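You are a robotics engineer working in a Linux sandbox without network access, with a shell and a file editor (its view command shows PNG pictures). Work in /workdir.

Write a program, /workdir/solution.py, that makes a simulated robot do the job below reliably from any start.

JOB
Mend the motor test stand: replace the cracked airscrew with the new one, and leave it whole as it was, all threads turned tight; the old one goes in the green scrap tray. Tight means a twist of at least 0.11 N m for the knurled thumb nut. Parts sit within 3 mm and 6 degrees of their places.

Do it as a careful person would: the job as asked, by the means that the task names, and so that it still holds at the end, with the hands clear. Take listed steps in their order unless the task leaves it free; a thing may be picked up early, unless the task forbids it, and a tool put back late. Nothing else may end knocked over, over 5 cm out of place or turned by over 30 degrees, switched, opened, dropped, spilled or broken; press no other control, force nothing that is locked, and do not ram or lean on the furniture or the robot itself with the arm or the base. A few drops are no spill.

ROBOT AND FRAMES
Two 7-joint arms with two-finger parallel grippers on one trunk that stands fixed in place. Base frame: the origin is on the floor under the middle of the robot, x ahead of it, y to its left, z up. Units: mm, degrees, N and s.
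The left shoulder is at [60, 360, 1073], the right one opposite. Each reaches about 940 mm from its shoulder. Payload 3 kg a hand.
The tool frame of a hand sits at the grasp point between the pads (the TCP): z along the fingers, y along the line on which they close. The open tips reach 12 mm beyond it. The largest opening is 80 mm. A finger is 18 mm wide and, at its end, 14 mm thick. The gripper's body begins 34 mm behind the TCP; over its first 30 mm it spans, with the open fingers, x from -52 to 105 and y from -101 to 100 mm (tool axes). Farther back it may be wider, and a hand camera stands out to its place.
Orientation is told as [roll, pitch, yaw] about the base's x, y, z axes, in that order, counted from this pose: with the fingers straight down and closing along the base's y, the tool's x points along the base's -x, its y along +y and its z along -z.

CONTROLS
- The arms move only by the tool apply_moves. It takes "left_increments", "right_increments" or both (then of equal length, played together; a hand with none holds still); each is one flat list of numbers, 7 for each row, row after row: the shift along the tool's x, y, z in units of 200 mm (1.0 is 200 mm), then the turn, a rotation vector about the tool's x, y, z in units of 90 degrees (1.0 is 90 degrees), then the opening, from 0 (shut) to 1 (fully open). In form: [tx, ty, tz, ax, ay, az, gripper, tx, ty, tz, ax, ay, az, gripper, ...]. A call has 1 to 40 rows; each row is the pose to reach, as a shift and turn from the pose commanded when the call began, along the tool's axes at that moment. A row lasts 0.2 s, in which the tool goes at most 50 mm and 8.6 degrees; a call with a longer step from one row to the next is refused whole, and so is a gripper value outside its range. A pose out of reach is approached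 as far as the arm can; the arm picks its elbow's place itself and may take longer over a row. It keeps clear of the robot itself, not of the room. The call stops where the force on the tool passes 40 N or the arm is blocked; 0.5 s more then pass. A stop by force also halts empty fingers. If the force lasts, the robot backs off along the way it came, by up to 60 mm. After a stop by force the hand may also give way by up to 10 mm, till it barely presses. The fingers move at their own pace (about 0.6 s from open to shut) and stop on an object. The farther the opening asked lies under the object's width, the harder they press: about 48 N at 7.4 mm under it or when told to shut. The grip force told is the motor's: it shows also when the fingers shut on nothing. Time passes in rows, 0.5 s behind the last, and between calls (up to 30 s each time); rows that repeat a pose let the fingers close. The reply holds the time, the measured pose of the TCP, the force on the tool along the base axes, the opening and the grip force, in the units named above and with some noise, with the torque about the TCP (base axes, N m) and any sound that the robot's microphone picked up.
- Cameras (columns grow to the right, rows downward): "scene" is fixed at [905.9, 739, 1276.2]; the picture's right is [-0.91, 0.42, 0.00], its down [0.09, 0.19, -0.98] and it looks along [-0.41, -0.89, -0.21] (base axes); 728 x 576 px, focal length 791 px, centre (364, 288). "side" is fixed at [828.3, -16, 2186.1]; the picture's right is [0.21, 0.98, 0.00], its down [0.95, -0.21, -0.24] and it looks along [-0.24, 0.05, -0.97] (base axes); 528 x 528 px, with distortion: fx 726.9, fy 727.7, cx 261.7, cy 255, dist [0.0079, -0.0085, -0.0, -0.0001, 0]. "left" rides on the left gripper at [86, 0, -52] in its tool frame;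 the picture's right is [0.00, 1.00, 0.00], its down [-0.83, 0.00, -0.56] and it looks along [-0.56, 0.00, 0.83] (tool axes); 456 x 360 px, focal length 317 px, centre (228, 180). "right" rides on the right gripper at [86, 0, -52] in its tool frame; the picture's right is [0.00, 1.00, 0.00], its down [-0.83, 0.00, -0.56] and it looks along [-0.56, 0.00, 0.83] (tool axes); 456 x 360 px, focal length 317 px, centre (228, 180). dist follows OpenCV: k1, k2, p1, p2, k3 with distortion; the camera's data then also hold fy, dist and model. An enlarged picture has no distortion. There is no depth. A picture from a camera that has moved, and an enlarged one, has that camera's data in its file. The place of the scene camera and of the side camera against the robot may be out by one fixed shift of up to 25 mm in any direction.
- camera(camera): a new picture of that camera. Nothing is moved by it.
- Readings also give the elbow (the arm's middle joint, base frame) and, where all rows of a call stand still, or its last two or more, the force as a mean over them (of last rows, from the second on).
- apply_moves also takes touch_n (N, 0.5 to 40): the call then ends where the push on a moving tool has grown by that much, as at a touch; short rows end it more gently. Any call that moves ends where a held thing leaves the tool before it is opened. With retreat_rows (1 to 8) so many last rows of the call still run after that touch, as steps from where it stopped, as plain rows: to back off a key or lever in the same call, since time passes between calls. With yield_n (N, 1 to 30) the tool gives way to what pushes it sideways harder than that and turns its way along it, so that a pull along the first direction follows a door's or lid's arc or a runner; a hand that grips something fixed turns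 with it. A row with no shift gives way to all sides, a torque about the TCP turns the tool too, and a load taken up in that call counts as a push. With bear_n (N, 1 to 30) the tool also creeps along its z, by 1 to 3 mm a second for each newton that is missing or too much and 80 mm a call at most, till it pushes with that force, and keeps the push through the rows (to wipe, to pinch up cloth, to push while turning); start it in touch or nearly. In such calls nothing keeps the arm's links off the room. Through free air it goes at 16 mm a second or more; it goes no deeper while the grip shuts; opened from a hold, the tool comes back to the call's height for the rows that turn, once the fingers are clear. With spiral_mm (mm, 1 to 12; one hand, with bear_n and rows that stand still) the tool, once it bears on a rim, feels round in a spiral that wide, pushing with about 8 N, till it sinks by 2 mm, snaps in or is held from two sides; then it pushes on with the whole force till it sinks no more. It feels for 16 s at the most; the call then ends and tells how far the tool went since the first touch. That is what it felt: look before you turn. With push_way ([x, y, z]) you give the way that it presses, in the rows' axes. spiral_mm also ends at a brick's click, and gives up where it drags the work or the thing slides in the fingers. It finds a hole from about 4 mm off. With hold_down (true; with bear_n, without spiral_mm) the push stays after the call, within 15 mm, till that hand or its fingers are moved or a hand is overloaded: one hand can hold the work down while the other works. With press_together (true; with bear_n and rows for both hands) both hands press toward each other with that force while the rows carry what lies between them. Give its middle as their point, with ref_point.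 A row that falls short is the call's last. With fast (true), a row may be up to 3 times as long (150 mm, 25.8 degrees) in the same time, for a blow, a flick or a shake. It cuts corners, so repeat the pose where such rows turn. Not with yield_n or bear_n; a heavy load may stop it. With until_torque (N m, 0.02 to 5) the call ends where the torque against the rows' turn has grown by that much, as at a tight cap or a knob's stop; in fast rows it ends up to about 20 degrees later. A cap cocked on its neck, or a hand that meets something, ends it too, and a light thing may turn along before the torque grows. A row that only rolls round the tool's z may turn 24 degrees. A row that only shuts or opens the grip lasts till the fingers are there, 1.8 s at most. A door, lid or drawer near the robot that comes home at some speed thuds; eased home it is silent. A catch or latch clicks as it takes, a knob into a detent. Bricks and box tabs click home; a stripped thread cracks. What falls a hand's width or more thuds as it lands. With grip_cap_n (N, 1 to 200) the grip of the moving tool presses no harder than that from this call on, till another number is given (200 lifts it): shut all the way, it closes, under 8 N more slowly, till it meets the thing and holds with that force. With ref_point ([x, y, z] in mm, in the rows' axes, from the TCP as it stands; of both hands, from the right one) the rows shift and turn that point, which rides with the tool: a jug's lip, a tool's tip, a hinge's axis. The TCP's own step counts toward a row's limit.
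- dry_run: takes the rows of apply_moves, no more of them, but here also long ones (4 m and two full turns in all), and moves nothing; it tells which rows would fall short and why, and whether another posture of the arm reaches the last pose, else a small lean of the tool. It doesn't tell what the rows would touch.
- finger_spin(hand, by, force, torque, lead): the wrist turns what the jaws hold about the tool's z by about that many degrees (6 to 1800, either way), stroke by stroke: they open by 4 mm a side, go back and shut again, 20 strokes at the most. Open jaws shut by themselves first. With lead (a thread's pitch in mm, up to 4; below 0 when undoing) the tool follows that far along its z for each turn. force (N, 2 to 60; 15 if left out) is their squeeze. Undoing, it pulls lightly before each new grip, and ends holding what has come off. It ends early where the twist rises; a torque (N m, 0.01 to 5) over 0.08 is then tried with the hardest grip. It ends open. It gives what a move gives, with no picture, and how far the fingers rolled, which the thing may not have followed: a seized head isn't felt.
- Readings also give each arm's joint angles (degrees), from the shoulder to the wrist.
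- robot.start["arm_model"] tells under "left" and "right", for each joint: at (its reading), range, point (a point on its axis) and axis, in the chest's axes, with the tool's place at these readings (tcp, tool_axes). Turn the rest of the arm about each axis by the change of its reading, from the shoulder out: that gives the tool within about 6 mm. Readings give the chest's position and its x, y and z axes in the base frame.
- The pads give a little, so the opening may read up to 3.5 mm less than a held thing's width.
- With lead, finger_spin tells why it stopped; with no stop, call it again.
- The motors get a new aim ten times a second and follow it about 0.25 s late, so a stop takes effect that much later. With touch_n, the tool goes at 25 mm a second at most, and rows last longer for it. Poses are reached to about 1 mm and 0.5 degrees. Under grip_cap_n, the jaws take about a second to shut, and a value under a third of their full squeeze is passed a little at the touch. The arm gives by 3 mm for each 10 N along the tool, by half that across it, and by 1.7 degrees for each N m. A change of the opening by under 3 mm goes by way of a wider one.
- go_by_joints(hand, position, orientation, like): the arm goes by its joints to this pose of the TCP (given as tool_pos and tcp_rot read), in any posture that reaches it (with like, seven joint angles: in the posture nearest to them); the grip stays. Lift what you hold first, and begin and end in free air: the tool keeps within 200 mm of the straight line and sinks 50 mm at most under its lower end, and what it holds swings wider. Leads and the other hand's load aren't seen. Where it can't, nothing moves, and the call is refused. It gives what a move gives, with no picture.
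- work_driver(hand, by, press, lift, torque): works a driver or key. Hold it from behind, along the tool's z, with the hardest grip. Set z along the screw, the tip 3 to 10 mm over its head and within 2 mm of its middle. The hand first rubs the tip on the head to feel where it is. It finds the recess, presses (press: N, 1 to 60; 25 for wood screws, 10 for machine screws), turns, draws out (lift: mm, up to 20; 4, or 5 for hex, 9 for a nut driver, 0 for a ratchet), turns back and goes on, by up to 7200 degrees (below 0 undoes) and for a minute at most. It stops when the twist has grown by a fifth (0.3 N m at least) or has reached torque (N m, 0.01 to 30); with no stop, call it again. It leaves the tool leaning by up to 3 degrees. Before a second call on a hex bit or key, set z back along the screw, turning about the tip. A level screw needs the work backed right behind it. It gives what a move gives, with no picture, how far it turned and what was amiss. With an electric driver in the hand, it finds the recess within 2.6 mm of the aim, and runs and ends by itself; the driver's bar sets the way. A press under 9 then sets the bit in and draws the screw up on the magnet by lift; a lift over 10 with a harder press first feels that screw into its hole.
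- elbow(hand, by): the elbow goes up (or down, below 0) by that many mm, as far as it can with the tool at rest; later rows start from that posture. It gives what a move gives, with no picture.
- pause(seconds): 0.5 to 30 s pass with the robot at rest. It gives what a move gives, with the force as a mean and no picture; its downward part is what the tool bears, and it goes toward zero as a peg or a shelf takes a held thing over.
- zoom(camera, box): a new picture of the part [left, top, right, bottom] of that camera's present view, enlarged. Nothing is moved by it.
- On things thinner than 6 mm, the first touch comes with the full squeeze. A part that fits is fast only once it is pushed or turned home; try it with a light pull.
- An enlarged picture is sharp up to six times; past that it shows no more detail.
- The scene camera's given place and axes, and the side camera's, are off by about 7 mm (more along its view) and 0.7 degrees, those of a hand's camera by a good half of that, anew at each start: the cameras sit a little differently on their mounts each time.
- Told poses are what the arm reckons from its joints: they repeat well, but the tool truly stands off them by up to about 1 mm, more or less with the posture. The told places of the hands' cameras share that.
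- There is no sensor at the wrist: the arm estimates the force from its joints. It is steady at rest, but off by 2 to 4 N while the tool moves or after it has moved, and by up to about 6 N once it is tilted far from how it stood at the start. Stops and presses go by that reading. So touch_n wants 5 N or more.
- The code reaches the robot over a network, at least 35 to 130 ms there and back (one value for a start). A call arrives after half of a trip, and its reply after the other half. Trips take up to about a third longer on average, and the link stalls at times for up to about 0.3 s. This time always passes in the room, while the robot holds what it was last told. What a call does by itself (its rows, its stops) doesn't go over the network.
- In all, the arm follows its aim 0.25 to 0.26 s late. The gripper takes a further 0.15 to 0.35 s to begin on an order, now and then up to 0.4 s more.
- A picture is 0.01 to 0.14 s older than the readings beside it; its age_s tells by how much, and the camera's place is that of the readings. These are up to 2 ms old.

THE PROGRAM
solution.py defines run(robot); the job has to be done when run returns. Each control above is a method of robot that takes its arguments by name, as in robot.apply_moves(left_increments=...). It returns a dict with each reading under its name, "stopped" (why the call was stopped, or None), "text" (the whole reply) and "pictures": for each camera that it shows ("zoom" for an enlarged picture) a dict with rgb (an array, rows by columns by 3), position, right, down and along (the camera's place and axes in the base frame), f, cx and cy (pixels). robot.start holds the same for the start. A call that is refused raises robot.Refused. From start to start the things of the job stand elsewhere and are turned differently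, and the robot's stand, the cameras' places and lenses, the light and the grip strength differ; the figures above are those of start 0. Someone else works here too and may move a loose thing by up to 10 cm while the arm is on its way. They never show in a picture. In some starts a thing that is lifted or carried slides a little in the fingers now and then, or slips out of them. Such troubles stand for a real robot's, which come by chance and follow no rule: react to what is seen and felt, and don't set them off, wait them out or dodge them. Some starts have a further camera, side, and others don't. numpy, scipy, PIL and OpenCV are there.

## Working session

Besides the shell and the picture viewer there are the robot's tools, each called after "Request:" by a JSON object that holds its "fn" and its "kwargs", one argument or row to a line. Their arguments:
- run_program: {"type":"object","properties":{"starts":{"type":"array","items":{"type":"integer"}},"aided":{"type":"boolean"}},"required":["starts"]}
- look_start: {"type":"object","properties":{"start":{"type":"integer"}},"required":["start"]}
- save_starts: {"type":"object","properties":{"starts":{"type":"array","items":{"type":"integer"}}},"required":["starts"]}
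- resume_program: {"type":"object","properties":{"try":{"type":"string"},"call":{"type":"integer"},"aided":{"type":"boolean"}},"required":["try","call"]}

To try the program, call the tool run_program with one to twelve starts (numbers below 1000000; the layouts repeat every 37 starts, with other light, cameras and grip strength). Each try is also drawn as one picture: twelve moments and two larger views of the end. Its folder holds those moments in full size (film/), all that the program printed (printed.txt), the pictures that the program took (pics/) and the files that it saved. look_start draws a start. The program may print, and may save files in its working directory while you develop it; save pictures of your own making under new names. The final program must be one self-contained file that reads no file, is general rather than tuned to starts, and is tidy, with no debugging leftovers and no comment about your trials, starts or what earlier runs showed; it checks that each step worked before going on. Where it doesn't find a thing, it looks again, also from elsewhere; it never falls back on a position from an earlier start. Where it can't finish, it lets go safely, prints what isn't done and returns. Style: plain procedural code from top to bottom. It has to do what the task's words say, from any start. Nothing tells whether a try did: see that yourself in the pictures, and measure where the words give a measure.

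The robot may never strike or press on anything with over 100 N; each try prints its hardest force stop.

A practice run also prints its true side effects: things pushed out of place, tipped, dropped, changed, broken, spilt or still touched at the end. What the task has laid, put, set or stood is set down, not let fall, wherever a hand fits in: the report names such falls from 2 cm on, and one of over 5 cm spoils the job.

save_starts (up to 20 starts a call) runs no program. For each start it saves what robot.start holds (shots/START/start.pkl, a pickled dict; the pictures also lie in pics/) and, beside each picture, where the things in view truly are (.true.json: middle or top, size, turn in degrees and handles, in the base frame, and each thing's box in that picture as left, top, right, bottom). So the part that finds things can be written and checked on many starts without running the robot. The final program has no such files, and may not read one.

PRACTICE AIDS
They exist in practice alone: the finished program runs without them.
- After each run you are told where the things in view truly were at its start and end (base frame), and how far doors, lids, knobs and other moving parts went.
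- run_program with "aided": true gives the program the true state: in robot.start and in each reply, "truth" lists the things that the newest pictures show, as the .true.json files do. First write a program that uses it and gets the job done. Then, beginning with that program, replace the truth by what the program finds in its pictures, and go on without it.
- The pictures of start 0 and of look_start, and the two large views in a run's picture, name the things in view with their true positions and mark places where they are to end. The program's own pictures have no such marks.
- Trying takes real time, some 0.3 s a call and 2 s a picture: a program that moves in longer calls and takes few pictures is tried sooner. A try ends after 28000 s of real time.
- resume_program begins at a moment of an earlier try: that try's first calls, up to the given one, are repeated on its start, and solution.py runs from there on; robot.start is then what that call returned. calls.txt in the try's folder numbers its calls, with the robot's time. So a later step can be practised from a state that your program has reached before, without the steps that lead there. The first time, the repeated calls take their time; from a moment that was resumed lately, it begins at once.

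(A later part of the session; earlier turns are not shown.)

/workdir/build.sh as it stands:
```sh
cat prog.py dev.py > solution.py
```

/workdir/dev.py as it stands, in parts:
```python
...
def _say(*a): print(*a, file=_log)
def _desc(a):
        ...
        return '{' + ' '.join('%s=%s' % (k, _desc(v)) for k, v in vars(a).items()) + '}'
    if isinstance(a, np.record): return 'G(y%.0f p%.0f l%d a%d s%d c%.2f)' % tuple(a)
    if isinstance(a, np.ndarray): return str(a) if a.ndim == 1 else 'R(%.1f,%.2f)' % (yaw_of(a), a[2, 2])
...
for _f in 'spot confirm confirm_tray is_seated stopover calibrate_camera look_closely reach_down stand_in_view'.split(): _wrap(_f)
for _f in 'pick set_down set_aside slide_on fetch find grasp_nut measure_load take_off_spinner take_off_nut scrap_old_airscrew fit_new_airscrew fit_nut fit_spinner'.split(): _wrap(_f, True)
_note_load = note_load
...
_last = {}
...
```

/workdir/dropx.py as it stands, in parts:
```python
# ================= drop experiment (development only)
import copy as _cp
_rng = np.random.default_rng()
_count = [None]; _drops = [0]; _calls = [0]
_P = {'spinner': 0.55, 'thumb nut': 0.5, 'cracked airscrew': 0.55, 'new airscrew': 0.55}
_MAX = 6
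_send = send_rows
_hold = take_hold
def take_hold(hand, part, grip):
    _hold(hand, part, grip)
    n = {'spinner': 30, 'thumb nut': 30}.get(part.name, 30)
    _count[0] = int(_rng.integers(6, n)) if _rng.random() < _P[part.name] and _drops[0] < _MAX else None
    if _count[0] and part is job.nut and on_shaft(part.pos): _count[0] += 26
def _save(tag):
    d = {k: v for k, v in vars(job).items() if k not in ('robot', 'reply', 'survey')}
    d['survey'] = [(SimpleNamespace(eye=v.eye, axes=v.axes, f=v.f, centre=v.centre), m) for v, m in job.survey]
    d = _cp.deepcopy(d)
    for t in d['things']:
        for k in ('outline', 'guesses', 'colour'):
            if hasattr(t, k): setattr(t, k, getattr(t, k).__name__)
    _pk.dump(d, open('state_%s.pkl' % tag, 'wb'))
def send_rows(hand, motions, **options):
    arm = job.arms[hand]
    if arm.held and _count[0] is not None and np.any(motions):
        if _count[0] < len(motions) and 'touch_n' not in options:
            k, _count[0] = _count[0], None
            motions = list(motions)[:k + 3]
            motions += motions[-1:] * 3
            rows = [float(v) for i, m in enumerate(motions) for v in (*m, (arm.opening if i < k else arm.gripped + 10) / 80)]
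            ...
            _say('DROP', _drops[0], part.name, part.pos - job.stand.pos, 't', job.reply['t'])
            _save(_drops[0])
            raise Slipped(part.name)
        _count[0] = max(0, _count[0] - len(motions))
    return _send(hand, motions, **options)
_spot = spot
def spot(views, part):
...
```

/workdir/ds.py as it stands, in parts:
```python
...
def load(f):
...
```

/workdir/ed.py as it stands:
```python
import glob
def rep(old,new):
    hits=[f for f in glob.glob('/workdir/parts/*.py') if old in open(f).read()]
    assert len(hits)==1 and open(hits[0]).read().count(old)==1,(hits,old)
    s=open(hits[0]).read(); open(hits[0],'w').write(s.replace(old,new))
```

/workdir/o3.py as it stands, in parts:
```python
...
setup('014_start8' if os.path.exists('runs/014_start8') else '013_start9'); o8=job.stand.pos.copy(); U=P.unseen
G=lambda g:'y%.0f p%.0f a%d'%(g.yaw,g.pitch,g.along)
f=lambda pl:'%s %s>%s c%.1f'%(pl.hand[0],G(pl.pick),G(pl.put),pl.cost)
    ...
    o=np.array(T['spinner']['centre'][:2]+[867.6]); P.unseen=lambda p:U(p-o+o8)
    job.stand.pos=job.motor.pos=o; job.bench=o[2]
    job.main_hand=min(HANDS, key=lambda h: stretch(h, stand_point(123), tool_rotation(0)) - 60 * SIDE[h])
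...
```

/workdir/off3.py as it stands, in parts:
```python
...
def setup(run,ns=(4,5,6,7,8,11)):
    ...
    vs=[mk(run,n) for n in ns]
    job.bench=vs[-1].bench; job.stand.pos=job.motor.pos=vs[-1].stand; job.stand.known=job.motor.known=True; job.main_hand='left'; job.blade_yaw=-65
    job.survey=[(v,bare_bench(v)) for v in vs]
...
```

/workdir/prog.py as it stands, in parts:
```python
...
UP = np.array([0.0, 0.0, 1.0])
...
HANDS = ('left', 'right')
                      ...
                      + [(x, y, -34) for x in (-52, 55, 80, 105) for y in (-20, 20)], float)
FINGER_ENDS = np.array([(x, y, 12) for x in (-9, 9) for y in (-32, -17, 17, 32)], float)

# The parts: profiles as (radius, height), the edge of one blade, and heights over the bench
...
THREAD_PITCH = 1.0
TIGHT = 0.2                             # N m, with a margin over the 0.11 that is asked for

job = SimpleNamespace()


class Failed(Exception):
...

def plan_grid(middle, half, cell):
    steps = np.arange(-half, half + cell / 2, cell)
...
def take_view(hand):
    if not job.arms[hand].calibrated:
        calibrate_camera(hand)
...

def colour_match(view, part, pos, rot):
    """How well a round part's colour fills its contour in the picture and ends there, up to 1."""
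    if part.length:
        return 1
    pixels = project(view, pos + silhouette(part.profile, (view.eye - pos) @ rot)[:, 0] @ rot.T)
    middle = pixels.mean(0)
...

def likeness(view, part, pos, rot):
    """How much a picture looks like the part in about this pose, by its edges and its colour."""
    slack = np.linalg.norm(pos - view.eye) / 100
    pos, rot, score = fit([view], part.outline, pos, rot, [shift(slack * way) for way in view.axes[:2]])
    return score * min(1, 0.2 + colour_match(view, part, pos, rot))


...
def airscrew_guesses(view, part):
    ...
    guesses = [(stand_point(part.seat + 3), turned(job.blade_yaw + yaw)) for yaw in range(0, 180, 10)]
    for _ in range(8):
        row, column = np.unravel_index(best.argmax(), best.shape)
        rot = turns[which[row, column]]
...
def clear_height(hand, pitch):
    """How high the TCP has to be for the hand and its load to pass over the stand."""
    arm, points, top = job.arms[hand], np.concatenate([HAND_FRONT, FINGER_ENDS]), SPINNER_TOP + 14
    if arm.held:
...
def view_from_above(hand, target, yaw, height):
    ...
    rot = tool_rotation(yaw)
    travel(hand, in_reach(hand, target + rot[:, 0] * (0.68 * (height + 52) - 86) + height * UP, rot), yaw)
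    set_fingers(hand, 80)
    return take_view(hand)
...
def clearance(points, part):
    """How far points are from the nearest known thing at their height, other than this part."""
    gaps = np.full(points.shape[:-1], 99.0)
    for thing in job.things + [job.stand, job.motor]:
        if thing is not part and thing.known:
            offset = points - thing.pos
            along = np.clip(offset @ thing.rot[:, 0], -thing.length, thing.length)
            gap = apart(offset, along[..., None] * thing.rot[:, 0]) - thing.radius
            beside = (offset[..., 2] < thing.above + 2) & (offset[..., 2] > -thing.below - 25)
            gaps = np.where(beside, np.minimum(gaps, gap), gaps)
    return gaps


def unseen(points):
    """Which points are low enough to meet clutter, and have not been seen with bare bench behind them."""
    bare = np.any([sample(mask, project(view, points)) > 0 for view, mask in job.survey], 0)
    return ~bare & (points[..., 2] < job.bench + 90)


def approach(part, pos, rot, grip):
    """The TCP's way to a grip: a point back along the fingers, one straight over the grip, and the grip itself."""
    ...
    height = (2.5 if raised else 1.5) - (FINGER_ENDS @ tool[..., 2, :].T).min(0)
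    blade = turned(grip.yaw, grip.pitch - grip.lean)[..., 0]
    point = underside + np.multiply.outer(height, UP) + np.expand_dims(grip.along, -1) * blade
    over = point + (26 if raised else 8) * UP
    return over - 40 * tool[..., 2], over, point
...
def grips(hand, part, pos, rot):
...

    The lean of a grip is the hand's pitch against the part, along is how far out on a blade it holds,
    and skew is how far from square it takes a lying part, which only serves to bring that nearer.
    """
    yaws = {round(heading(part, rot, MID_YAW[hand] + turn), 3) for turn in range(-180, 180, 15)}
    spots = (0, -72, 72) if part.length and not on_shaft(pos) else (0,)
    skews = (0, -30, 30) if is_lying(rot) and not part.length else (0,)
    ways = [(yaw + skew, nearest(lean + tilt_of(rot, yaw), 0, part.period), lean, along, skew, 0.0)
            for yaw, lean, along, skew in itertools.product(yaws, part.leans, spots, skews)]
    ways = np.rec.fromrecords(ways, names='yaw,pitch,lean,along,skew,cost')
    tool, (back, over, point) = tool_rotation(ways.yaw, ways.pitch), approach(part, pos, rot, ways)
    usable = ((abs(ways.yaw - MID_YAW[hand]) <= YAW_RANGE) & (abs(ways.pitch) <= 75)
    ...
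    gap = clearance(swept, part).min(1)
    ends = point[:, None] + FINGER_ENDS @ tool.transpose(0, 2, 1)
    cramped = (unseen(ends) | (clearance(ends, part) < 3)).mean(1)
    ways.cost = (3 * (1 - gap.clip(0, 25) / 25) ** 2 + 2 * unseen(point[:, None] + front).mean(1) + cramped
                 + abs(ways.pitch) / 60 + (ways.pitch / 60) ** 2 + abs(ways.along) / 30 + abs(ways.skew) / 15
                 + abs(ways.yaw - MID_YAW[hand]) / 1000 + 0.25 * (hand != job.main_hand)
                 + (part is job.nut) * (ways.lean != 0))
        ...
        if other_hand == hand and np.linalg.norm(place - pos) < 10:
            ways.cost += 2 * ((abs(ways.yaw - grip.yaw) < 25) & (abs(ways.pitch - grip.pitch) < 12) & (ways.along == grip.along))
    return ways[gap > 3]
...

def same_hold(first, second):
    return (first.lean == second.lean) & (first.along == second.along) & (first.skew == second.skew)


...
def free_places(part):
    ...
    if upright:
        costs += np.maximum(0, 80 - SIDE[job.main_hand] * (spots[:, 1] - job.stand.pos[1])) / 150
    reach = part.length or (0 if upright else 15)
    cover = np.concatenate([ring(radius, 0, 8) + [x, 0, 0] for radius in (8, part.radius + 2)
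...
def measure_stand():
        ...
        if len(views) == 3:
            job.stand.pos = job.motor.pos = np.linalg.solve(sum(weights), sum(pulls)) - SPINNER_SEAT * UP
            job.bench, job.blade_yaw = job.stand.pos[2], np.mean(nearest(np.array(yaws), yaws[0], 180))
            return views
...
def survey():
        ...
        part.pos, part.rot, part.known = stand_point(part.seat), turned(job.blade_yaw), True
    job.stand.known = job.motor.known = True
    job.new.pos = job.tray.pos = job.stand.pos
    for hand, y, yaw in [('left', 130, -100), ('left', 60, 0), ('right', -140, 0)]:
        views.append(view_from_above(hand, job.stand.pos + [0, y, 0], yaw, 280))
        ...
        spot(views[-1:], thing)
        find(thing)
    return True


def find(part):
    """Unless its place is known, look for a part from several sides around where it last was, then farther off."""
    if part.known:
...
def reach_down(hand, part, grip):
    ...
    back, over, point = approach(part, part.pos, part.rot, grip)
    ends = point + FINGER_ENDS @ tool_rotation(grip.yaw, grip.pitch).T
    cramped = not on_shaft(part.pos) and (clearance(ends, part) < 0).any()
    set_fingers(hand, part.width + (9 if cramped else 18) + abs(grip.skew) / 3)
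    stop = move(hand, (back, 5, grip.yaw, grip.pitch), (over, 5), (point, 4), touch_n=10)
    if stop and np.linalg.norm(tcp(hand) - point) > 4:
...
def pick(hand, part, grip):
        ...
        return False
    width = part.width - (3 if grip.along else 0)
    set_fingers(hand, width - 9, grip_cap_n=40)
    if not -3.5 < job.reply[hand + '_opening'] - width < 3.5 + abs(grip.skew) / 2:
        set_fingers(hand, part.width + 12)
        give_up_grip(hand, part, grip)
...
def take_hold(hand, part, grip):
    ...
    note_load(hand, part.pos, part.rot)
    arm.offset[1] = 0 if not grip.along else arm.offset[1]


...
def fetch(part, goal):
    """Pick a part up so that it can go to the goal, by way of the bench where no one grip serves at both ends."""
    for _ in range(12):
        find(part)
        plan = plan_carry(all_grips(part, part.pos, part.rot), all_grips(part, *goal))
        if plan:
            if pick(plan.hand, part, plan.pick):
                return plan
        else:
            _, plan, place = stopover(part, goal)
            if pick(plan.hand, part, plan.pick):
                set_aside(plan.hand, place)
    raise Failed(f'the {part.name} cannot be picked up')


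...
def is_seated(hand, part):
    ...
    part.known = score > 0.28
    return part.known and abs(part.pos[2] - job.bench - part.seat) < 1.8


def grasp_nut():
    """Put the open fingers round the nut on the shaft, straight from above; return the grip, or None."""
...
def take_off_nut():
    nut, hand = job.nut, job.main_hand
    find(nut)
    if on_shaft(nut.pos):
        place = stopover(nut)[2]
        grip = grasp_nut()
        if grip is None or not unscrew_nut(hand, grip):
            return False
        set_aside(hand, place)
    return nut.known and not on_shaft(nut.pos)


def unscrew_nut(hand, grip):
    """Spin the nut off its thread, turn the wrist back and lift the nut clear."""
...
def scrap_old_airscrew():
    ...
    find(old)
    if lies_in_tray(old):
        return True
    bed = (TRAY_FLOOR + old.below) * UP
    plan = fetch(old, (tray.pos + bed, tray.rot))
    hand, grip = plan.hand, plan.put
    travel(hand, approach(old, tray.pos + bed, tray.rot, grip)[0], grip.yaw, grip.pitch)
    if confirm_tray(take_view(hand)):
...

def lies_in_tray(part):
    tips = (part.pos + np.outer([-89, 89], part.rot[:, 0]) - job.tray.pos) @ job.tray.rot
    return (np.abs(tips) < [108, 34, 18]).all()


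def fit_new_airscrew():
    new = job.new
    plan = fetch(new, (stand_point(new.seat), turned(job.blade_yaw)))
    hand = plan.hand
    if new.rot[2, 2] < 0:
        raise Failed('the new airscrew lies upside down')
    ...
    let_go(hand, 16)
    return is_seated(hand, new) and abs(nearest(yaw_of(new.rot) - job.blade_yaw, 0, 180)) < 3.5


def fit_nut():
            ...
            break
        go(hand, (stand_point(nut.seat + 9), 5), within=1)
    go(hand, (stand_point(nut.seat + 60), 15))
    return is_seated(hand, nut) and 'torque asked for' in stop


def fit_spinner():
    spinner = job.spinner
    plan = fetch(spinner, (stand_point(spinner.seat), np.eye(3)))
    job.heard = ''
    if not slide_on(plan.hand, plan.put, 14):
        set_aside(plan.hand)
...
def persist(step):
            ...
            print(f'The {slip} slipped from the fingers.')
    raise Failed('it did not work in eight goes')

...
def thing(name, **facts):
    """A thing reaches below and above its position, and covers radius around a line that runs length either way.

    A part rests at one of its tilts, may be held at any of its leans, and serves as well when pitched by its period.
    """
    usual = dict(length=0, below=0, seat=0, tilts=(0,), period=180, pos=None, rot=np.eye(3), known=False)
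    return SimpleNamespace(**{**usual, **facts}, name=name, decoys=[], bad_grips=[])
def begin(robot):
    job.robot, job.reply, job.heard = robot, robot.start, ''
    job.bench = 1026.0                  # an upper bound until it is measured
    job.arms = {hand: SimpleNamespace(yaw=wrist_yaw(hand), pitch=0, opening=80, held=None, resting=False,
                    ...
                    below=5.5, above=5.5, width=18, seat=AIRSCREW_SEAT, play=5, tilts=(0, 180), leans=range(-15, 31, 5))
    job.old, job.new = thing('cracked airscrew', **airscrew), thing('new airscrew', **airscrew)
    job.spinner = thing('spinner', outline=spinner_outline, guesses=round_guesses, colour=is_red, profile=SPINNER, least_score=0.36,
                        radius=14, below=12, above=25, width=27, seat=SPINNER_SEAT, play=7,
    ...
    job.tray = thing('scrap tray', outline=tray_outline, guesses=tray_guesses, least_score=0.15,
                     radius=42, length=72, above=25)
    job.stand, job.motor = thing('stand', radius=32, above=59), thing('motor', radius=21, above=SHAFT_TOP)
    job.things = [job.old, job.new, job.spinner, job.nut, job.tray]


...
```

```bash
cd /workdir; cp -r parts parts_v2; cat > e1.py <<'E'
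from ed import rep
# ---- head
rep("""FINGER_ENDS = np.array([(x, y, 12) for x in (-9, 9) for y in (-32, -17, 17, 32)], float)
""","""FINGER_ENDS = np.array([(x, y, 12) for x in (-9, 9) for y in (-1, 1)], float)
""")
rep("""def plan_grid(""","""def sits_true(part):
    \"\"\"Is a part known to be down on its seat, and an airscrew turned as the old one was?\"\"\"
    askew = part.length and (part.rot[2, 2] < 0 or abs(nearest(yaw_of(part.rot) - job.blade_yaw, 0, 180)) > 3.5)
    return part.known and on_shaft(part.pos) and abs(part.pos[2] - job.bench - part.seat) < 1.8 and not askew


def lies_in_tray(part):
    tips = (part.pos + np.outer([-1, 1], (part.length + part.radius - 1) * part.rot[:, 0]) - job.tray.pos) @ job.tray.rot
    return (np.abs(tips) < [108, 34, 18]).all()


def plan_grid(""")
rep("""def lies_in_tray(part):
    tips = (part.pos + np.outer([-89, 89], part.rot[:, 0]) - job.tray.pos) @ job.tray.rot
    return (np.abs(tips) < [108, 34, 18]).all()


""","")
# ---- vision: shade
rep("""def likeness(view, part, pos, rot):
    \"\"\"How much a picture looks like the part in about this pose, by its edges and its colour.\"\"\"
    slack = np.linalg.norm(pos - view.eye) / 100
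    pos, rot, score = fit([view], part.outline, pos, rot, [shift(slack * way) for way in view.axes[:2]])
    return score * min(1, 0.2 + colour_match(view, part, pos, rot))
""","""def likeness(view, part, pos, rot):
    \"\"\"How much a picture looks like the part in about this pose, by its edges and its colour.\"\"\"
    slack = np.linalg.norm(pos - view.eye) / 100
    pos, rot, score = fit([view], part.outline, pos, rot, [shift(slack * way) for way in view.axes[:2]])
    return score * min(1, 0.2 + colour_match(view, part, pos, rot))
""")
rep("""def colour_match(view, part, pos, rot):
    \"\"\"How well a round part's colour fills its contour in the picture and ends there, up to 1.\"\"\"
    if part.length:
        return 1
""","""def shade(view, pos, rot):
    \"\"\"How bright an airscrew's darker blade is against what lies around it.\"\"\"
    grey, blade = view.rgb.mean(2), (np.array(BLADE[2:7]) + BLADE[15:10:-1]) / 2
    blades = np.median(sample(grey, project(view, pos + np.stack([blade, blade * [-1, -1, 1]]) @ rot.T)), 1)
    around = sample(grey, project(view, pos + np.stack([ring(radius, 0) for radius in (40, 60, 80, 100)])))
    return blades[blades > 0].min() / np.percentile(around[around > 0], 65) if blades.any() and around.any() else 0


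def colour_match(view, part, pos, rot):
    \"\"\"How well an airscrew has its shade, or a round part's colour fills its contour and ends there; up to 1.\"\"\"
    if part is job.tray:
        return 1
    if part.length:
        return 1 - np.clip(abs(shade(view, pos, rot) - part.shade), 0, 0.55)
""")
# ---- motion
rep("""np.concatenate([HAND_FRONT, FINGER_ENDS]), SPINNER_TOP + 14""","""np.concatenate([HAND_FRONT, FINGER_ENDS]), SPINNER_TOP + 14""")
rep("""    travel(hand, in_reach(hand, target + rot[:, 0] * (0.68 * (height + 52) - 86) + height * UP, rot), yaw)
""","""    travel(hand, in_reach(hand, target + rot[:, 0] * (0.68 * (height + 52) - 86) + height * UP, rot), yaw, within=200)
""")
# ---- plan
rep("""    gaps = np.full(points.shape[:-1], 99.0)
    for thing in job.things + [job.stand, job.motor]:
        if thing is not part and thing.known:
            offset = points - thing.pos
            along = np.clip(offset @ thing.rot[:, 0], -thing.length, thing.length)
            gap = apart(offset, along[..., None] * thing.rot[:, 0]) - thing.radius
            beside = (offset[..., 2] < thing.above + 2) & (offset[..., 2] > -thing.below - 25)
            gaps = np.where(beside, np.minimum(gaps, gap), gaps)
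    return gaps
""","""    gaps = np.full(points.shape[:-1], 99.0)
    for thing in job.things + job.fixtures:
        if thing is not part and thing.known:
            offset = (points - thing.pos) @ turned(yaw_of(thing.rot))
            beyond = np.abs(offset[..., :2]) - [thing.length, thing.breadth]
            gap = apart(beyond.clip(0), 0) - thing.radius
            if thing is job.tray and lies_in_tray(part):
                gap = np.maximum(gap, -beyond.max(-1))
            beside = (offset[..., 2] < thing.above + 2) & (offset[..., 2] > -thing.below - 25)
            gaps = np.where(beside, np.minimum(gaps, gap), gaps)
    return gaps


def finger_room(part, point, tool, opening):
    \"\"\"How far the ends of the fingers, this far open at this pose, are from other things.\"\"\"
    ends = np.concatenate([FINGER_ENDS * [1, opening / 2 + thickness, 1] for thickness in (0, 9, 18)])
    return clearance(np.expand_dims(point, -2) + ends @ np.swapaxes(tool, -1, -2), part).min(-1)
""")
rep("""    blade = turned(grip.yaw, grip.pitch - grip.lean)[..., 0]
    point = underside + np.multiply.outer(height, UP) + np.expand_dims(grip.along, -1) * blade
""","""    point = underside + np.multiply.outer(height, UP)
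""")
rep("""    The lean of a grip is the hand's pitch against the part, along is how far out on a blade it holds,
    and skew is how far from square it takes a lying part, which only serves to bring that nearer.
""","""    The lean of a grip is the hand's pitch against the part, and its skew is how far from square it
    takes a lying part, which only serves to bring that nearer.
""")
rep("""    spots = (0, -72, 72) if part.length and not on_shaft(pos) else (0,)
""","")
rep("""    ways = [(yaw + skew, nearest(lean + tilt_of(rot, yaw), 0, part.period), lean, along, skew, 0.0)
            for yaw, lean, along, skew in itertools.product(yaws, part.leans, spots, skews)]
    ways = np.rec.fromrecords(ways, names='yaw,pitch,lean,along,skew,cost')
""","""    ways = [(yaw + skew, nearest(lean + tilt_of(rot, yaw), 0, part.period), lean, skew, 0.0)
            for yaw, lean, skew in itertools.product(yaws, part.leans, skews)]
    ways = np.rec.fromrecords(ways, names='yaw,pitch,lean,skew,cost')
""")
rep("""    ends = point[:, None] + FINGER_ENDS @ tool.transpose(0, 2, 1)
    cramped = (unseen(ends) | (clearance(ends, part) < 3)).mean(1)
    ways.cost = (3 * (1 - gap.clip(0, 25) / 25) ** 2 + 2 * unseen(point[:, None] + front).mean(1) + cramped
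                 + abs(ways.pitch) / 60 + (ways.pitch / 60) ** 2 + abs(ways.along) / 30 + abs(ways.skew) / 15
""","""    room = finger_room(part, point, tool, part.width + 7)
    ends = point[:, None] + FINGER_ENDS * [1, 25, 1] @ tool.transpose(0, 2, 1)
    ways.cost = (3 * (1 - gap.clip(0, 25) / 25) ** 2 + 2 * unseen(point[:, None] + front).mean(1)
                 + np.interp(room, [-4, 0, 8], [5, 1, 0]) + unseen(ends).mean(1)
                 + abs(ways.pitch) / 60 + (ways.pitch / 60) ** 2 + abs(ways.skew) / 15
""")
rep(""" & (abs(ways.pitch - grip.pitch) < 12) & (ways.along == grip.along))""",""" & (abs(ways.pitch - grip.pitch) < 12))""")
rep("""    return (first.lean == second.lean) & (first.along == second.along) & (first.skew == second.skew)
""","""    return (first.lean == second.lean) & (first.skew == second.skew)
""")
rep("""def same_hold(""","""def awkwardness(part, pos):
    \"\"\"The cost of the easiest grip on a part if it lay there.\"\"\"
    return min(ways.cost.min(initial=20) for ways in all_grips(part, pos, part.rot).values())


def same_hold(""")
rep("""        costs += np.maximum(0, 80 - SIDE[job.main_hand] * (spots[:, 1] - job.stand.pos[1])) / 150
""","""        offset = spots - job.stand.pos
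        costs += ((80 - SIDE[job.main_hand] * offset[:, 1]).clip(0) / 150 + (45 - clearance(spots, part)).clip(0) / 40
                  + (85 - abs(offset @ turned(job.blade_yaw)[:, 1])).clip(0) / 100)
""")
# ---- handle
rep("""    ends = point + FINGER_ENDS @ tool_rotation(grip.yaw, grip.pitch).T
    cramped = not on_shaft(part.pos) and (clearance(ends, part) < 0).any()
    set_fingers(hand, part.width + (9 if cramped else 18) + abs(grip.skew) / 3)
""","""    cramped = not on_shaft(part.pos) and finger_room(part, point, tool_rotation(grip.yaw, grip.pitch), part.width + 18) < 2
    set_fingers(hand, part.width + (7 if cramped else 18) + abs(grip.skew) / 3)
""")
rep("""    width = part.width - (3 if grip.along else 0)
    set_fingers(hand, width - 9, grip_cap_n=40)
    if not -3.5 < job.reply[hand + '_opening'] - width < 3.5 + abs(grip.skew) / 2:
""","""    set_fingers(hand, part.width - 9, grip_cap_n=40)
    if not -3.5 < job.reply[hand + '_opening'] - part.width < 3.5 + abs(grip.skew) / 2:
""")
rep("""    arm.offset[1] = 0 if not grip.along else arm.offset[1]
""","""    arm.offset[1] = 0
""")
rep("""    \"\"\"Pick a part up so that it can go to the goal, by way of the bench where no one grip serves at both ends.\"\"\"
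    for _ in range(12):
        find(part)
        plan = plan_carry(all_grips(part, part.pos, part.rot), all_grips(part, *goal))
        if plan:
            if pick(plan.hand, part, plan.pick):
                return plan
        else:
            _, plan, place = stopover(part, goal)
            if pick(plan.hand, part, plan.pick):
                set_aside(plan.hand, place)
    raise Failed(f'the {part.name} cannot be picked up')
""","""    \"\"\"Pick a part up so that it can go to the goal, and return the plan; None if it has only been brought nearer to that.\"\"\"
    if awkwardness(part, part.pos) > AWKWARD and (drag_clear(part) if part.length else uncover(part)):
        return None
    plan = plan_carry(all_grips(part, part.pos, part.rot), all_grips(part, *goal))
    if plan:
        return plan if pick(plan.hand, part, plan.pick) else None
    _, plan, place = stopover(part, goal)
    if pick(plan.hand, part, plan.pick):
        set_aside(plan.hand, place)
    return None


def drag_clear(part):
    \"\"\"Press the shut fingers on a hemmed-in airscrew's hub and slide it to where they fit round; False if that is no help.\"\"\"
    top, across = part.pos + 2 * part.above * UP, turned(yaw_of(part.rot) + 90)
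    presses = [(way.cost, hand, way) for hand, ways in all_grips(part, top, across).items() for way in ways if way.lean == 0]
    blades = np.outer(np.linspace(-part.length, part.length, 13), part.rot[:, 0])
    slides = [(awkwardness(part, part.pos) - 1, None)]
    for way, distance in itertools.product(ring(1, 0, 16)[1:], (8, 16, 25, 35, 50)):
        path = part.pos + np.outer(np.linspace(8, distance, 6), way)
        if clearance(path, part).min() > 8:
            brushing = (8 - clearance(path[-1] + blades, part).min()).clip(0) / 8
            slides.append((awkwardness(part, path[-1]) + brushing + distance / 50, distance * way))
    slide = min(slides, key=lambda slide: slide[0])[1]
    if slide is None or not presses or on_shaft(part.pos):
        return False
    _, hand, grip = min(presses, key=lambda press: press[0])
    if look_closely(hand, part, grip):
        back, over, point = approach(part, part.pos + 2 * part.above * UP, across, grip)
        set_fingers(hand, 0, grip_cap_n=40)
        if move(hand, (over, 5), (point - 8 * UP, 2), touch_n=5) and tcp(hand)[2] < point[2] + 3:
            move(hand, (tcp(hand) + slide, 2), bear_n=8)
        go(hand, (at_height(tcp(hand), back[2]), 10))
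        part.known = False
    return True


def uncover(part):
    \"\"\"Swing the new airscrew's blades away from over a part; False if that is no help.\"\"\"
    new, rot, costs = job.new, job.new.rot, {}
    if not sits_true(new):
        return False
    for turn in (0, -45, 45, 90):
        new.rot = turned(turn) @ rot
        costs[turn] = awkwardness(part, part.pos) + 1.5 * bool(turn) + abs(turn) / 200
    new.rot, turn = rot, min(costs, key=costs.get)
    if turn:
        swing_airscrew(job.blade_yaw + turn)
    return bool(turn)


def swing_airscrew(yaw):
    \"\"\"Slacken the nut if it is tight, and turn the new airscrew to that heading with the fingers astride a blade.\"\"\"
    new, hand = job.new, job.main_hand
    if job.tight:
        if grasp_nut() is None:
            return
        job.tight = False
        turn_nut(hand, -360, 30, 0.4)
    start = yaw_of(new.rot)
    turns = np.linspace(start, nearest(yaw, start, 180), 8)
    arcs = [stand_point(new.seat + 7) + turned(turns + blade) @ [70, -4.4, 0] for blade in (0, 180)]
    arc = min(arcs, key=lambda points: apart(points, shoulder(hand)).max())
    yaws = turns + nearest(turns.mean(), MID_YAW[hand], 180) - turns.mean()
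    travel(hand, arc[0] + 25 * UP, yaws[0])
    set_fingers(hand, 36)
    if not move(hand, (arc[0], 4), touch_n=8):
        set_fingers(hand, 20)
        move(hand, *[(point, 5, wrist, 0) for point, wrist in zip(arc[1:], yaws[1:])], touch_n=10)
        set_fingers(hand, 36)
    go(hand, (tcp(hand) + 25 * UP, 10))
    new.known = False
""")
rep("""    return part.known and abs(part.pos[2] - job.bench - part.seat) < 1.8


def grasp""","""    return sits_true(part)


def grasp""")
rep("""TIGHT = 0.2 ""","""TIGHT = 0.2 """)
rep("""
job = SimpleNamespace()
""","""AWKWARD = 3                             # the cost of a grip from which it is worth making room first

job = SimpleNamespace()
""")
# ---- steps
rep("""    if lies_in_tray(old):
        return True
    bed = (TRAY_FLOOR + old.below) * UP
    plan = fetch(old, (tray.pos + bed, tray.rot))
    hand, grip = plan.hand, plan.put
""","""    find(job.new)
    if lies_in_tray(old) and sum(apart(grip[0], old.pos) < 40 for grip in old.bad_grips) > 3:
        return True
    if not on_shaft(old.pos) and awkwardness(old, old.pos) > AWKWARD and not sits_true(job.new):
        persist(fit_new_airscrew)
    bed = (TRAY_FLOOR + old.below) * UP
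    plan = fetch(old, (tray.pos + bed, tray.rot))
    if not plan:
        return False
    hand, grip = plan.hand, plan.put
""")
rep("""    plan = fetch(new, (stand_point(new.seat), turned(job.blade_yaw)))
    hand = plan.hand
""","""    find(new)
    if sits_true(new):
        return True
    plan = fetch(new, (stand_point(new.seat), turned(job.blade_yaw)))
    if not plan:
        return False
    hand = plan.hand
""")
rep("""    return is_seated(hand, new) and abs(nearest(yaw_of(new.rot) - job.blade_yaw, 0, 180)) < 3.5
""","""    return is_seated(hand, new)
""")
rep("""    find(nut)
    if on_shaft(nut.pos):
        if grasp_nut() is None:
            return False
    else:
        plan = fetch(nut, (stand_point(nut.seat), np.eye(3)))
        if not slide_on(plan.hand, plan.put, 8):
            set_aside(plan.hand)
            return False
        if plan.hand != hand or plan.put.pitch != 0:
""","""    find(job.new)
    find(nut)
    if on_shaft(nut.pos):
        if not sits_true(job.new):
            swing_airscrew(job.blade_yaw)
            return False
        if grasp_nut() is None:
            return False
    else:
        plan = fetch(nut, (stand_point(nut.seat), np.eye(3)))
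        if not plan:
            return False
        if not slide_on(plan.hand, plan.put, 8):
            set_aside(plan.hand)
            return False
        if plan.hand != hand or plan.put.pitch != 0 or not sits_true(job.new):
""")
rep("""        go(hand, (stand_point(nut.seat + 9), 5), within=1)
    go(hand, (stand_point(nut.seat + 60), 15))
    return is_seated(hand, nut) and 'torque asked for' in stop
""","""        go(hand, (stand_point(nut.seat + 10.5), 5), within=1)
    job.tight = 'torque asked for' in stop
    go(hand, (stand_point(nut.seat + 60), 15))
    return is_seated(hand, nut) and is_seated(hand, job.new) and job.tight
""")
rep("""    plan = fetch(spinner, (stand_point(spinner.seat), np.eye(3)))
    job.heard = ''
""","""    find(job.new)
    find(spinner)
    plan = fetch(spinner, (stand_point(spinner.seat), np.eye(3)))
    if not plan:
        return False
    if not job.tight:
        set_aside(plan.hand)
        persist(fit_nut)
        return False
    job.heard = ''
""")
rep("""    for _ in range(8):
        try:""","""    for _ in range(16):
        try:""")
rep("""'it did not work in eight goes'""","""'it did not work in sixteen goes'""")
rep("""    \"\"\"A thing reaches below and above its position, and covers radius around a line that runs length either way.
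""","""    \"\"\"A thing reaches below and above its position, and covers radius around a rectangle of half that length and breadth.
""")
rep("""dict(length=0, below=0,""","""dict(length=0, breadth=0, below=0,""")
rep("""    job.robot, job.reply, job.heard = robot, robot.start, ''
""","""    job.robot, job.reply, job.heard, job.tight = robot, robot.start, '', False
""")
rep("""    job.old, job.new = thing('cracked airscrew', **airscrew), thing('new airscrew', **airscrew)
""","""    job.old, job.new = thing('cracked airscrew', shade=0.5, **airscrew), thing('new airscrew', shade=1.05, **airscrew)
""")
rep("""                     radius=42, length=72, above=25)
    job.stand, job.motor = thing('stand', radius=32, above=59), thing('motor', radius=21, above=SHAFT_TOP)
    job.things = [job.old, job.new, job.spinner, job.nut, job.tray]
""","""                     radius=3.5, length=104, breadth=34, above=25)
    job.things = [job.old, job.new, job.spinner, job.nut, job.tray]
    job.stand, job.peg = thing('post', radius=32, above=59), thing('peg', radius=8, above=35)
    job.fixtures = [job.peg, job.stand, thing('foot', radius=52, above=7), thing('motor', radius=21, above=SHAFT_TOP)]
""")
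rep("""            job.stand.pos = job.motor.pos = np.linalg.solve(sum(weights), sum(pulls)) - SPINNER_SEAT * UP
""","""            job.stand.pos = np.linalg.solve(sum(weights), sum(pulls)) - SPINNER_SEAT * UP
""")
rep("""    job.stand.known = job.motor.known = True
    job.new.pos = job.tray.pos = job.stand.pos
""","""    for thing in job.fixtures + [job.new, job.tray]:
        thing.pos = job.stand.pos
""")
rep("""        find(thing)
    return True
""","""        find(thing)
    job.peg.pos = at_height(job.new.pos, job.bench)
    for fixture in job.fixtures:
        fixture.known = True
    return True
""")
E
python3 e1.py && cat parts/*.py > prog.py && python3 -m pyflakes prog.py; grep -n "job.motor\|along" prog.py
```

```text
6:of a part is a point on its bore where the fingers hold it, and its own z runs along that bore.
189:    """What edge_map holds along strokes with these ends."""
276:    """Fit a part, free by so much across the bench, along the last line of sight, and to tip unless it stands."""
508:    along = (arm * axis).sum(-1)
509:    return np.hypot(np.linalg.norm(arm - along[..., None] * axis, axis=-1) - 88, along)
558:    """As many rows along these legs as one call takes, and the legs that are then left."""
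578:    """Go along straight legs, each (end, mm a row) or (end, mm a row, yaw, pitch); tell why the arm stopped, if it did."""
668:    """The TCP's way to a grip: a point back along the fingers, one straight over the grip, and the grip itself."""
python3.13: No module named pyflakes
```

```bash
cd /workdir; cat > e2.py <<'E'
from ed import rep
rep("""    room = finger_room(part, point, tool, part.width + 7)
""","""    room = 99 if on_shaft(pos) else finger_room(part, point, tool, part.width + 7)
""")
rep("""    if lies_in_tray(old) and sum(apart(grip[0], old.pos) < 40 for grip in old.bad_grips) > 3:
""","""    if lies_in_tray(old) and (old.laid or len(old.bad_grips) > 4 or awkwardness(old, old.pos) > 15):
""")
rep("""    part.known, part.decoys = False, []
""","""    part.known, part.laid, part.decoys = False, False, []
""")
rep("""    part.pos, part.rot = at_height(part.pos, pos[2]), rot
""","""    part.pos, part.rot, part.laid = at_height(part.pos, pos[2]), rot, True
""")
rep("""rot=np.eye(3), known=False)""","""rot=np.eye(3), known=False, laid=False)""")
E
python3 e2.py; cat parts/*.py > prog.py
python3 - <<'E'
s=open('/workdir/dev.py').read()
s=s.replace("'G(y%.0f p%.0f l%d a%d s%d c%.2f)'","'G(y%.0f p%.0f l%d s%d c%.2f)'")
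s=s.replace("for _f in 'pick set_down","for _f in 'drag_clear uncover swing_airscrew pick set_down")
s+='''

import copy as _cp
_nsave = [0]
def _save(tag):
    if not hasattr(job, 'survey'): return
    d = {k: v for k, v in vars(job).items() if k in ('bench', 'blade_yaw', 'main_hand', 'tight')}
    d['survey'] = [(dict(eye=v.eye, axes=v.axes, f=v.f, centre=v.centre), m) for v, m in job.survey]
    d['things'] = {t.name: {k: getattr(t, k) for k in ('pos', 'rot', 'known', 'laid')} for t in job.things + job.fixtures}
    d['arms'] = {h: {k: getattr(a, k) for k in ('yaw', 'pitch', 'opening', 'resting', 'camera', 'calibrated')} for h, a in job.arms.items()}
    d['t'] = job.reply['t']
    _nsave[0] += 1
    _pk.dump(d, open('st%02d.pkl' % _nsave[0], 'wb')); _say('STATE', _nsave[0], tag, d['t'])
def _saving(name):
    f = globals()[name]
    def g():
        _save(name); return f()
    g.__name__ = name
    globals()[name] = g
for _f in 'take_off_spinner take_off_nut scrap_old_airscrew fit_new_airscrew fit_nut fit_spinner'.split(): _saving(_f)
_spot = spot
def spot(views, part):
    r = _spot(views, part)
    t = next((t for t in _last.get('truth') or [] if part.name in t['name']), None)
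    if t and 'centre' in t and part is not job.tray: _say('   truth', np.array(t['centre']), 'rel', np.array(t['centre']) - job.stand.pos, t['yaw'], 'tilt', t.get('tilt'))
    return r
'''
open('/workdir/dev.py','w').write(s)
s=open('/workdir/dropx.py').read()
s=s[:s.index('def _save(tag)')]+s[s.index('def send_rows'):s.index('_spot = spot')]
s=s.replace("            _save(_drops[0])\n","").replace("import copy as _cp\n","")
open('/workdir/dropx.py','w').write(s)
E
cat > mk.py <<'E'
"""mk.py RUN STATEFILE FIRST_STEP [extra.py ...]: builds a solution.py that goes on from a saved state, and tells the call to resume at."""
import sys,pickle,zlib,base64,re,os,numpy as np
from types import SimpleNamespace
run,f,first=sys.argv[1:4]
d=pickle.load(open('runs/%s/%s.pkl'%(run,f),'rb'))
if 'old' in d:   # the older format
    o=d; d={k:o[k] for k in ('bench','blade_yaw','main_hand')}
    d['survey']=[(vars(v),m) for v,m in o['survey']]
    d['things']={t.name:dict(pos=t.pos,rot=t.rot,known=t.known) for t in o['things']}
    for n in ('post','foot','motor'): d['things'][n]=dict(pos=o['stand'].pos,known=True)
    d['things']['peg']=dict(pos=o['stand'].pos+[-10,-135,0],known=True)
    d['arms']={h:{k:getattr(a,k) for k in ('yaw','pitch','opening','resting','camera','calibrated')} for h,a in o['arms'].items()}
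    d['t']=float(re.search(r'DROP %s .* t ([\d.]+)'%f.split('_')[1],open('runs/%s/log.txt'%run).read())[1])
    d['tight']=first=='fit_spinner'
calls=[l.split() for l in open('runs/%s/calls.txt'%run)]
call=[c[0] for c in calls if abs(float(c[1])-d['t'])<0.06]
steps='take_off_spinner take_off_nut scrap_old_airscrew fit_new_airscrew fit_nut fit_spinner'.split()
code='''
import zlib as _z, base64 as _b
def survey():
    d = _pk.loads(_z.decompress(_b.b64decode(%r)))
    for k in ('bench', 'blade_yaw', 'main_hand', 'tight'): setattr(job, k, d[k])
    job.survey = [(SimpleNamespace(**v), m) for v, m in d['survey']]
    for t in job.things + job.fixtures: vars(t).update(d['things'][t.name])
    for h in HANDS: vars(job.arms[h]).update(d['arms'][h])
    return True
_persist = persist
_skip = %r
def persist(step):
    if step.__name__ in _skip: return _skip.remove(step.__name__)
    _persist(step)
'''%(base64.b64encode(zlib.compress(pickle.dumps(d))).decode(),steps[:steps.index(first)])
os.system('cat parts/*.py > prog.py')
open('solution.py','w').write(open('prog.py').read()+open('dev.py').read()+code+''.join(open(e).read() for e in sys.argv[4:]))
print('resume',run,'call',call,'t',d['t'])
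E
sed -i 's/job.stand.pos=job.motor.pos=vs\[-1\].stand; job.stand.known=job.motor.known=True;/setstand(vs[-1].stand);/' off3.py
cat >> off3.py <<'E'
def setstand(o):
    for f in job.fixtures: f.pos,f.known=o,True
    job.peg.pos=o+[-10,-135,0]
E
sed -i "s/job.stand.pos=job.motor.pos=o;/setstand(o);/; s/G=lambda g:'y%.0f p%.0f a%d'%(g.yaw,g.pitch,g.along)/G=lambda g:'y%.0f p%.0f'%(g.yaw,g.pitch)/" o3.py
time python3 o3.py 0 3 8 10 13 14 17 19 22 30 31 36; python3 mk.py 018_start57 state_3 scrap_old_airscrew
```

```text
0 [610 155] l [  87 -233] [ 60 120] [ 10 150] l y-65 p0>y0 p0 c6.9 | l y0 p0>y-65 p0 c1.6 | 8.4
3 [610 105] l [  20 -207] [ 60 120] [ 10 150] l y-65 p0>y1 p0 c7.2 | l y0 p0>y-65 p0 c2.0 | 13.7
8 [760 155] l [  86 -209] [ 60 120] [ 10 150] [ l y-65 p0>y-90 p0 c1.5 [-120 -200] 90 ] r y90 p20>y181 p20 c9.4 | l y0 p0>y-65 p0 c1.6 | 11.3
10 [760 155] l [  35 -241] [ 60 120] [ 10 150] [ l y-65 p0>y-30 p0 c0.1 [-40 120] 150 ] l y-210 p25>y-181 p25 c8.4 | l y0 p0>y-65 p0 c1.6 | 11.2
13 [610 205] l [  75 -231] [ 60 120] [ 10 150] l y-65 p0>y-10 p0 c6.8 | l y0 p0>y-65 p0 c1.6 | 12.8
14 [710 105] l [  19 -243] [ 60 120] [ 10 150] l y-65 p20>y-170 p20 c8.3 | l y0 p0>y-65 p0 c1.6 | 9.1
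17 [710  55] l [  80 -221] [ 60 120] [ 10 150] r y115 p-5>y176 p-5 c7.5 | l y0 p0>y-65 p0 c1.6 | 9.4
19 [760  55] l [  59 -226] [ 60 120] [ 10 150] [ l y-65 p0>y-75 p0 c0.4 [-100   80] 105 ] r y105 p0>y187 p0 c7.9 | l y0 p-10>y-65 p-10 c2.3 | 10.3
22 [760 105] l [  28 -229] [ 60 120] [ 10 150] [ l y-65 p0>y-75 p0 c0.5 [-100   60] 105 ] r y105 p-5>y172 p-5 c8.5 | l y0 p-5>y-65 p-5 c1.8 | 11.5
30 [660  55] l [  18 -230] [ 60 120] [ 10 150] l y-65 p-10>y-12 p-10 c7.6 | l y0 p0>y-65 p0 c1.6 | 12.0
31 [710 205] l [  42 -237] [ 60 120] [ 10 150] l y-65 p-5>y7 p-5 c7.4 | l y0 p0>y-65 p0 c1.6 | 7.0
36 [760  55] l [  20 -243] [ 60 120] [ 10 150] [ l y-65 p0>y-75 p0 c0.4 [-100   80] 105 ] r y105 p0>y186 p0 c8.0 | l y0 p-10>y-65 p-10 c2.3 | 6.9
resume 018_start57 call ['93'] t 401.6
real	2m9.640s
user	2m6.768s
sys	0m4.015s
```

Request:
{"fn": "resume_program", "kwargs": {
  "try": "018_start57",
  "call": 93,
  "aided": true
}}

```text
start 57: the program ran to its end; ended at 943 s after 134 calls; force stops 0; side effects: none; picture: runs/019_start57/film.png
truly, at the start (base frame, mm): new airscrew middle [650.0, -130.0, 890.0], turned 0.0 degrees; spinner middle [660.0, 5.0, 998.0], turned -90.0 degrees; cracked airscrew middle [660.0, 5.0, 971.0], turned -65.0 degrees; green scrap tray top [648.0, -219.0, 872.0], turned -88.0 degrees; stick cell middle [585.0, 210.0, 906.0], turned -90.0 degrees; stick cell middle [585.0, 242.0, 906.0], turned 0.0 degrees; stick cell middle [585.0, 274.0, 906.0], turned -90.0 degrees; stick cell middle [585.0, 306.0, 906.0], turned 90.0 degrees; scrap tray middle [648.0, -219.0, 880.0], turned -88.0 degrees; stick cell middle [585.0, 338.0, 906.0], turned 0.0 degrees
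truly, at the end (base frame, mm): new airscrew middle [660.0, 5.0, 971.0], turned -66.0 degrees; spinner middle [660.0, 5.0, 998.0], turned -91.0 degrees; cracked airscrew middle [640.0, -235.0, 877.0], turned 178.0 degrees; green scrap tray top [645.0, -234.0, 872.0], turned -94.0 degrees; stick cell middle [585.0, 242.0, 906.0], turned 0.0 degrees; stick cell middle [585.0, 210.0, 906.0], turned -90.0 degrees; scrap tray middle [645.0, -234.0, 880.0], turned -94.0 degrees
truly, parts that move: temperature dial turns from 0 (shut) to 240 (open) degrees: 0 at the start, 0 to 0 on the way, 0 at the end; fan rotor turns from 0 (shut) to 360 (open) degrees: 0 at the start, 0 to 0 on the way, 0 at the end; fume fan switch turns from -12 (shut) to 12 (open) degrees: -12 at the start, -12 to -12 on the way, -12 at the end
The stand is mended.
t 943.3 real 786 views 30
```

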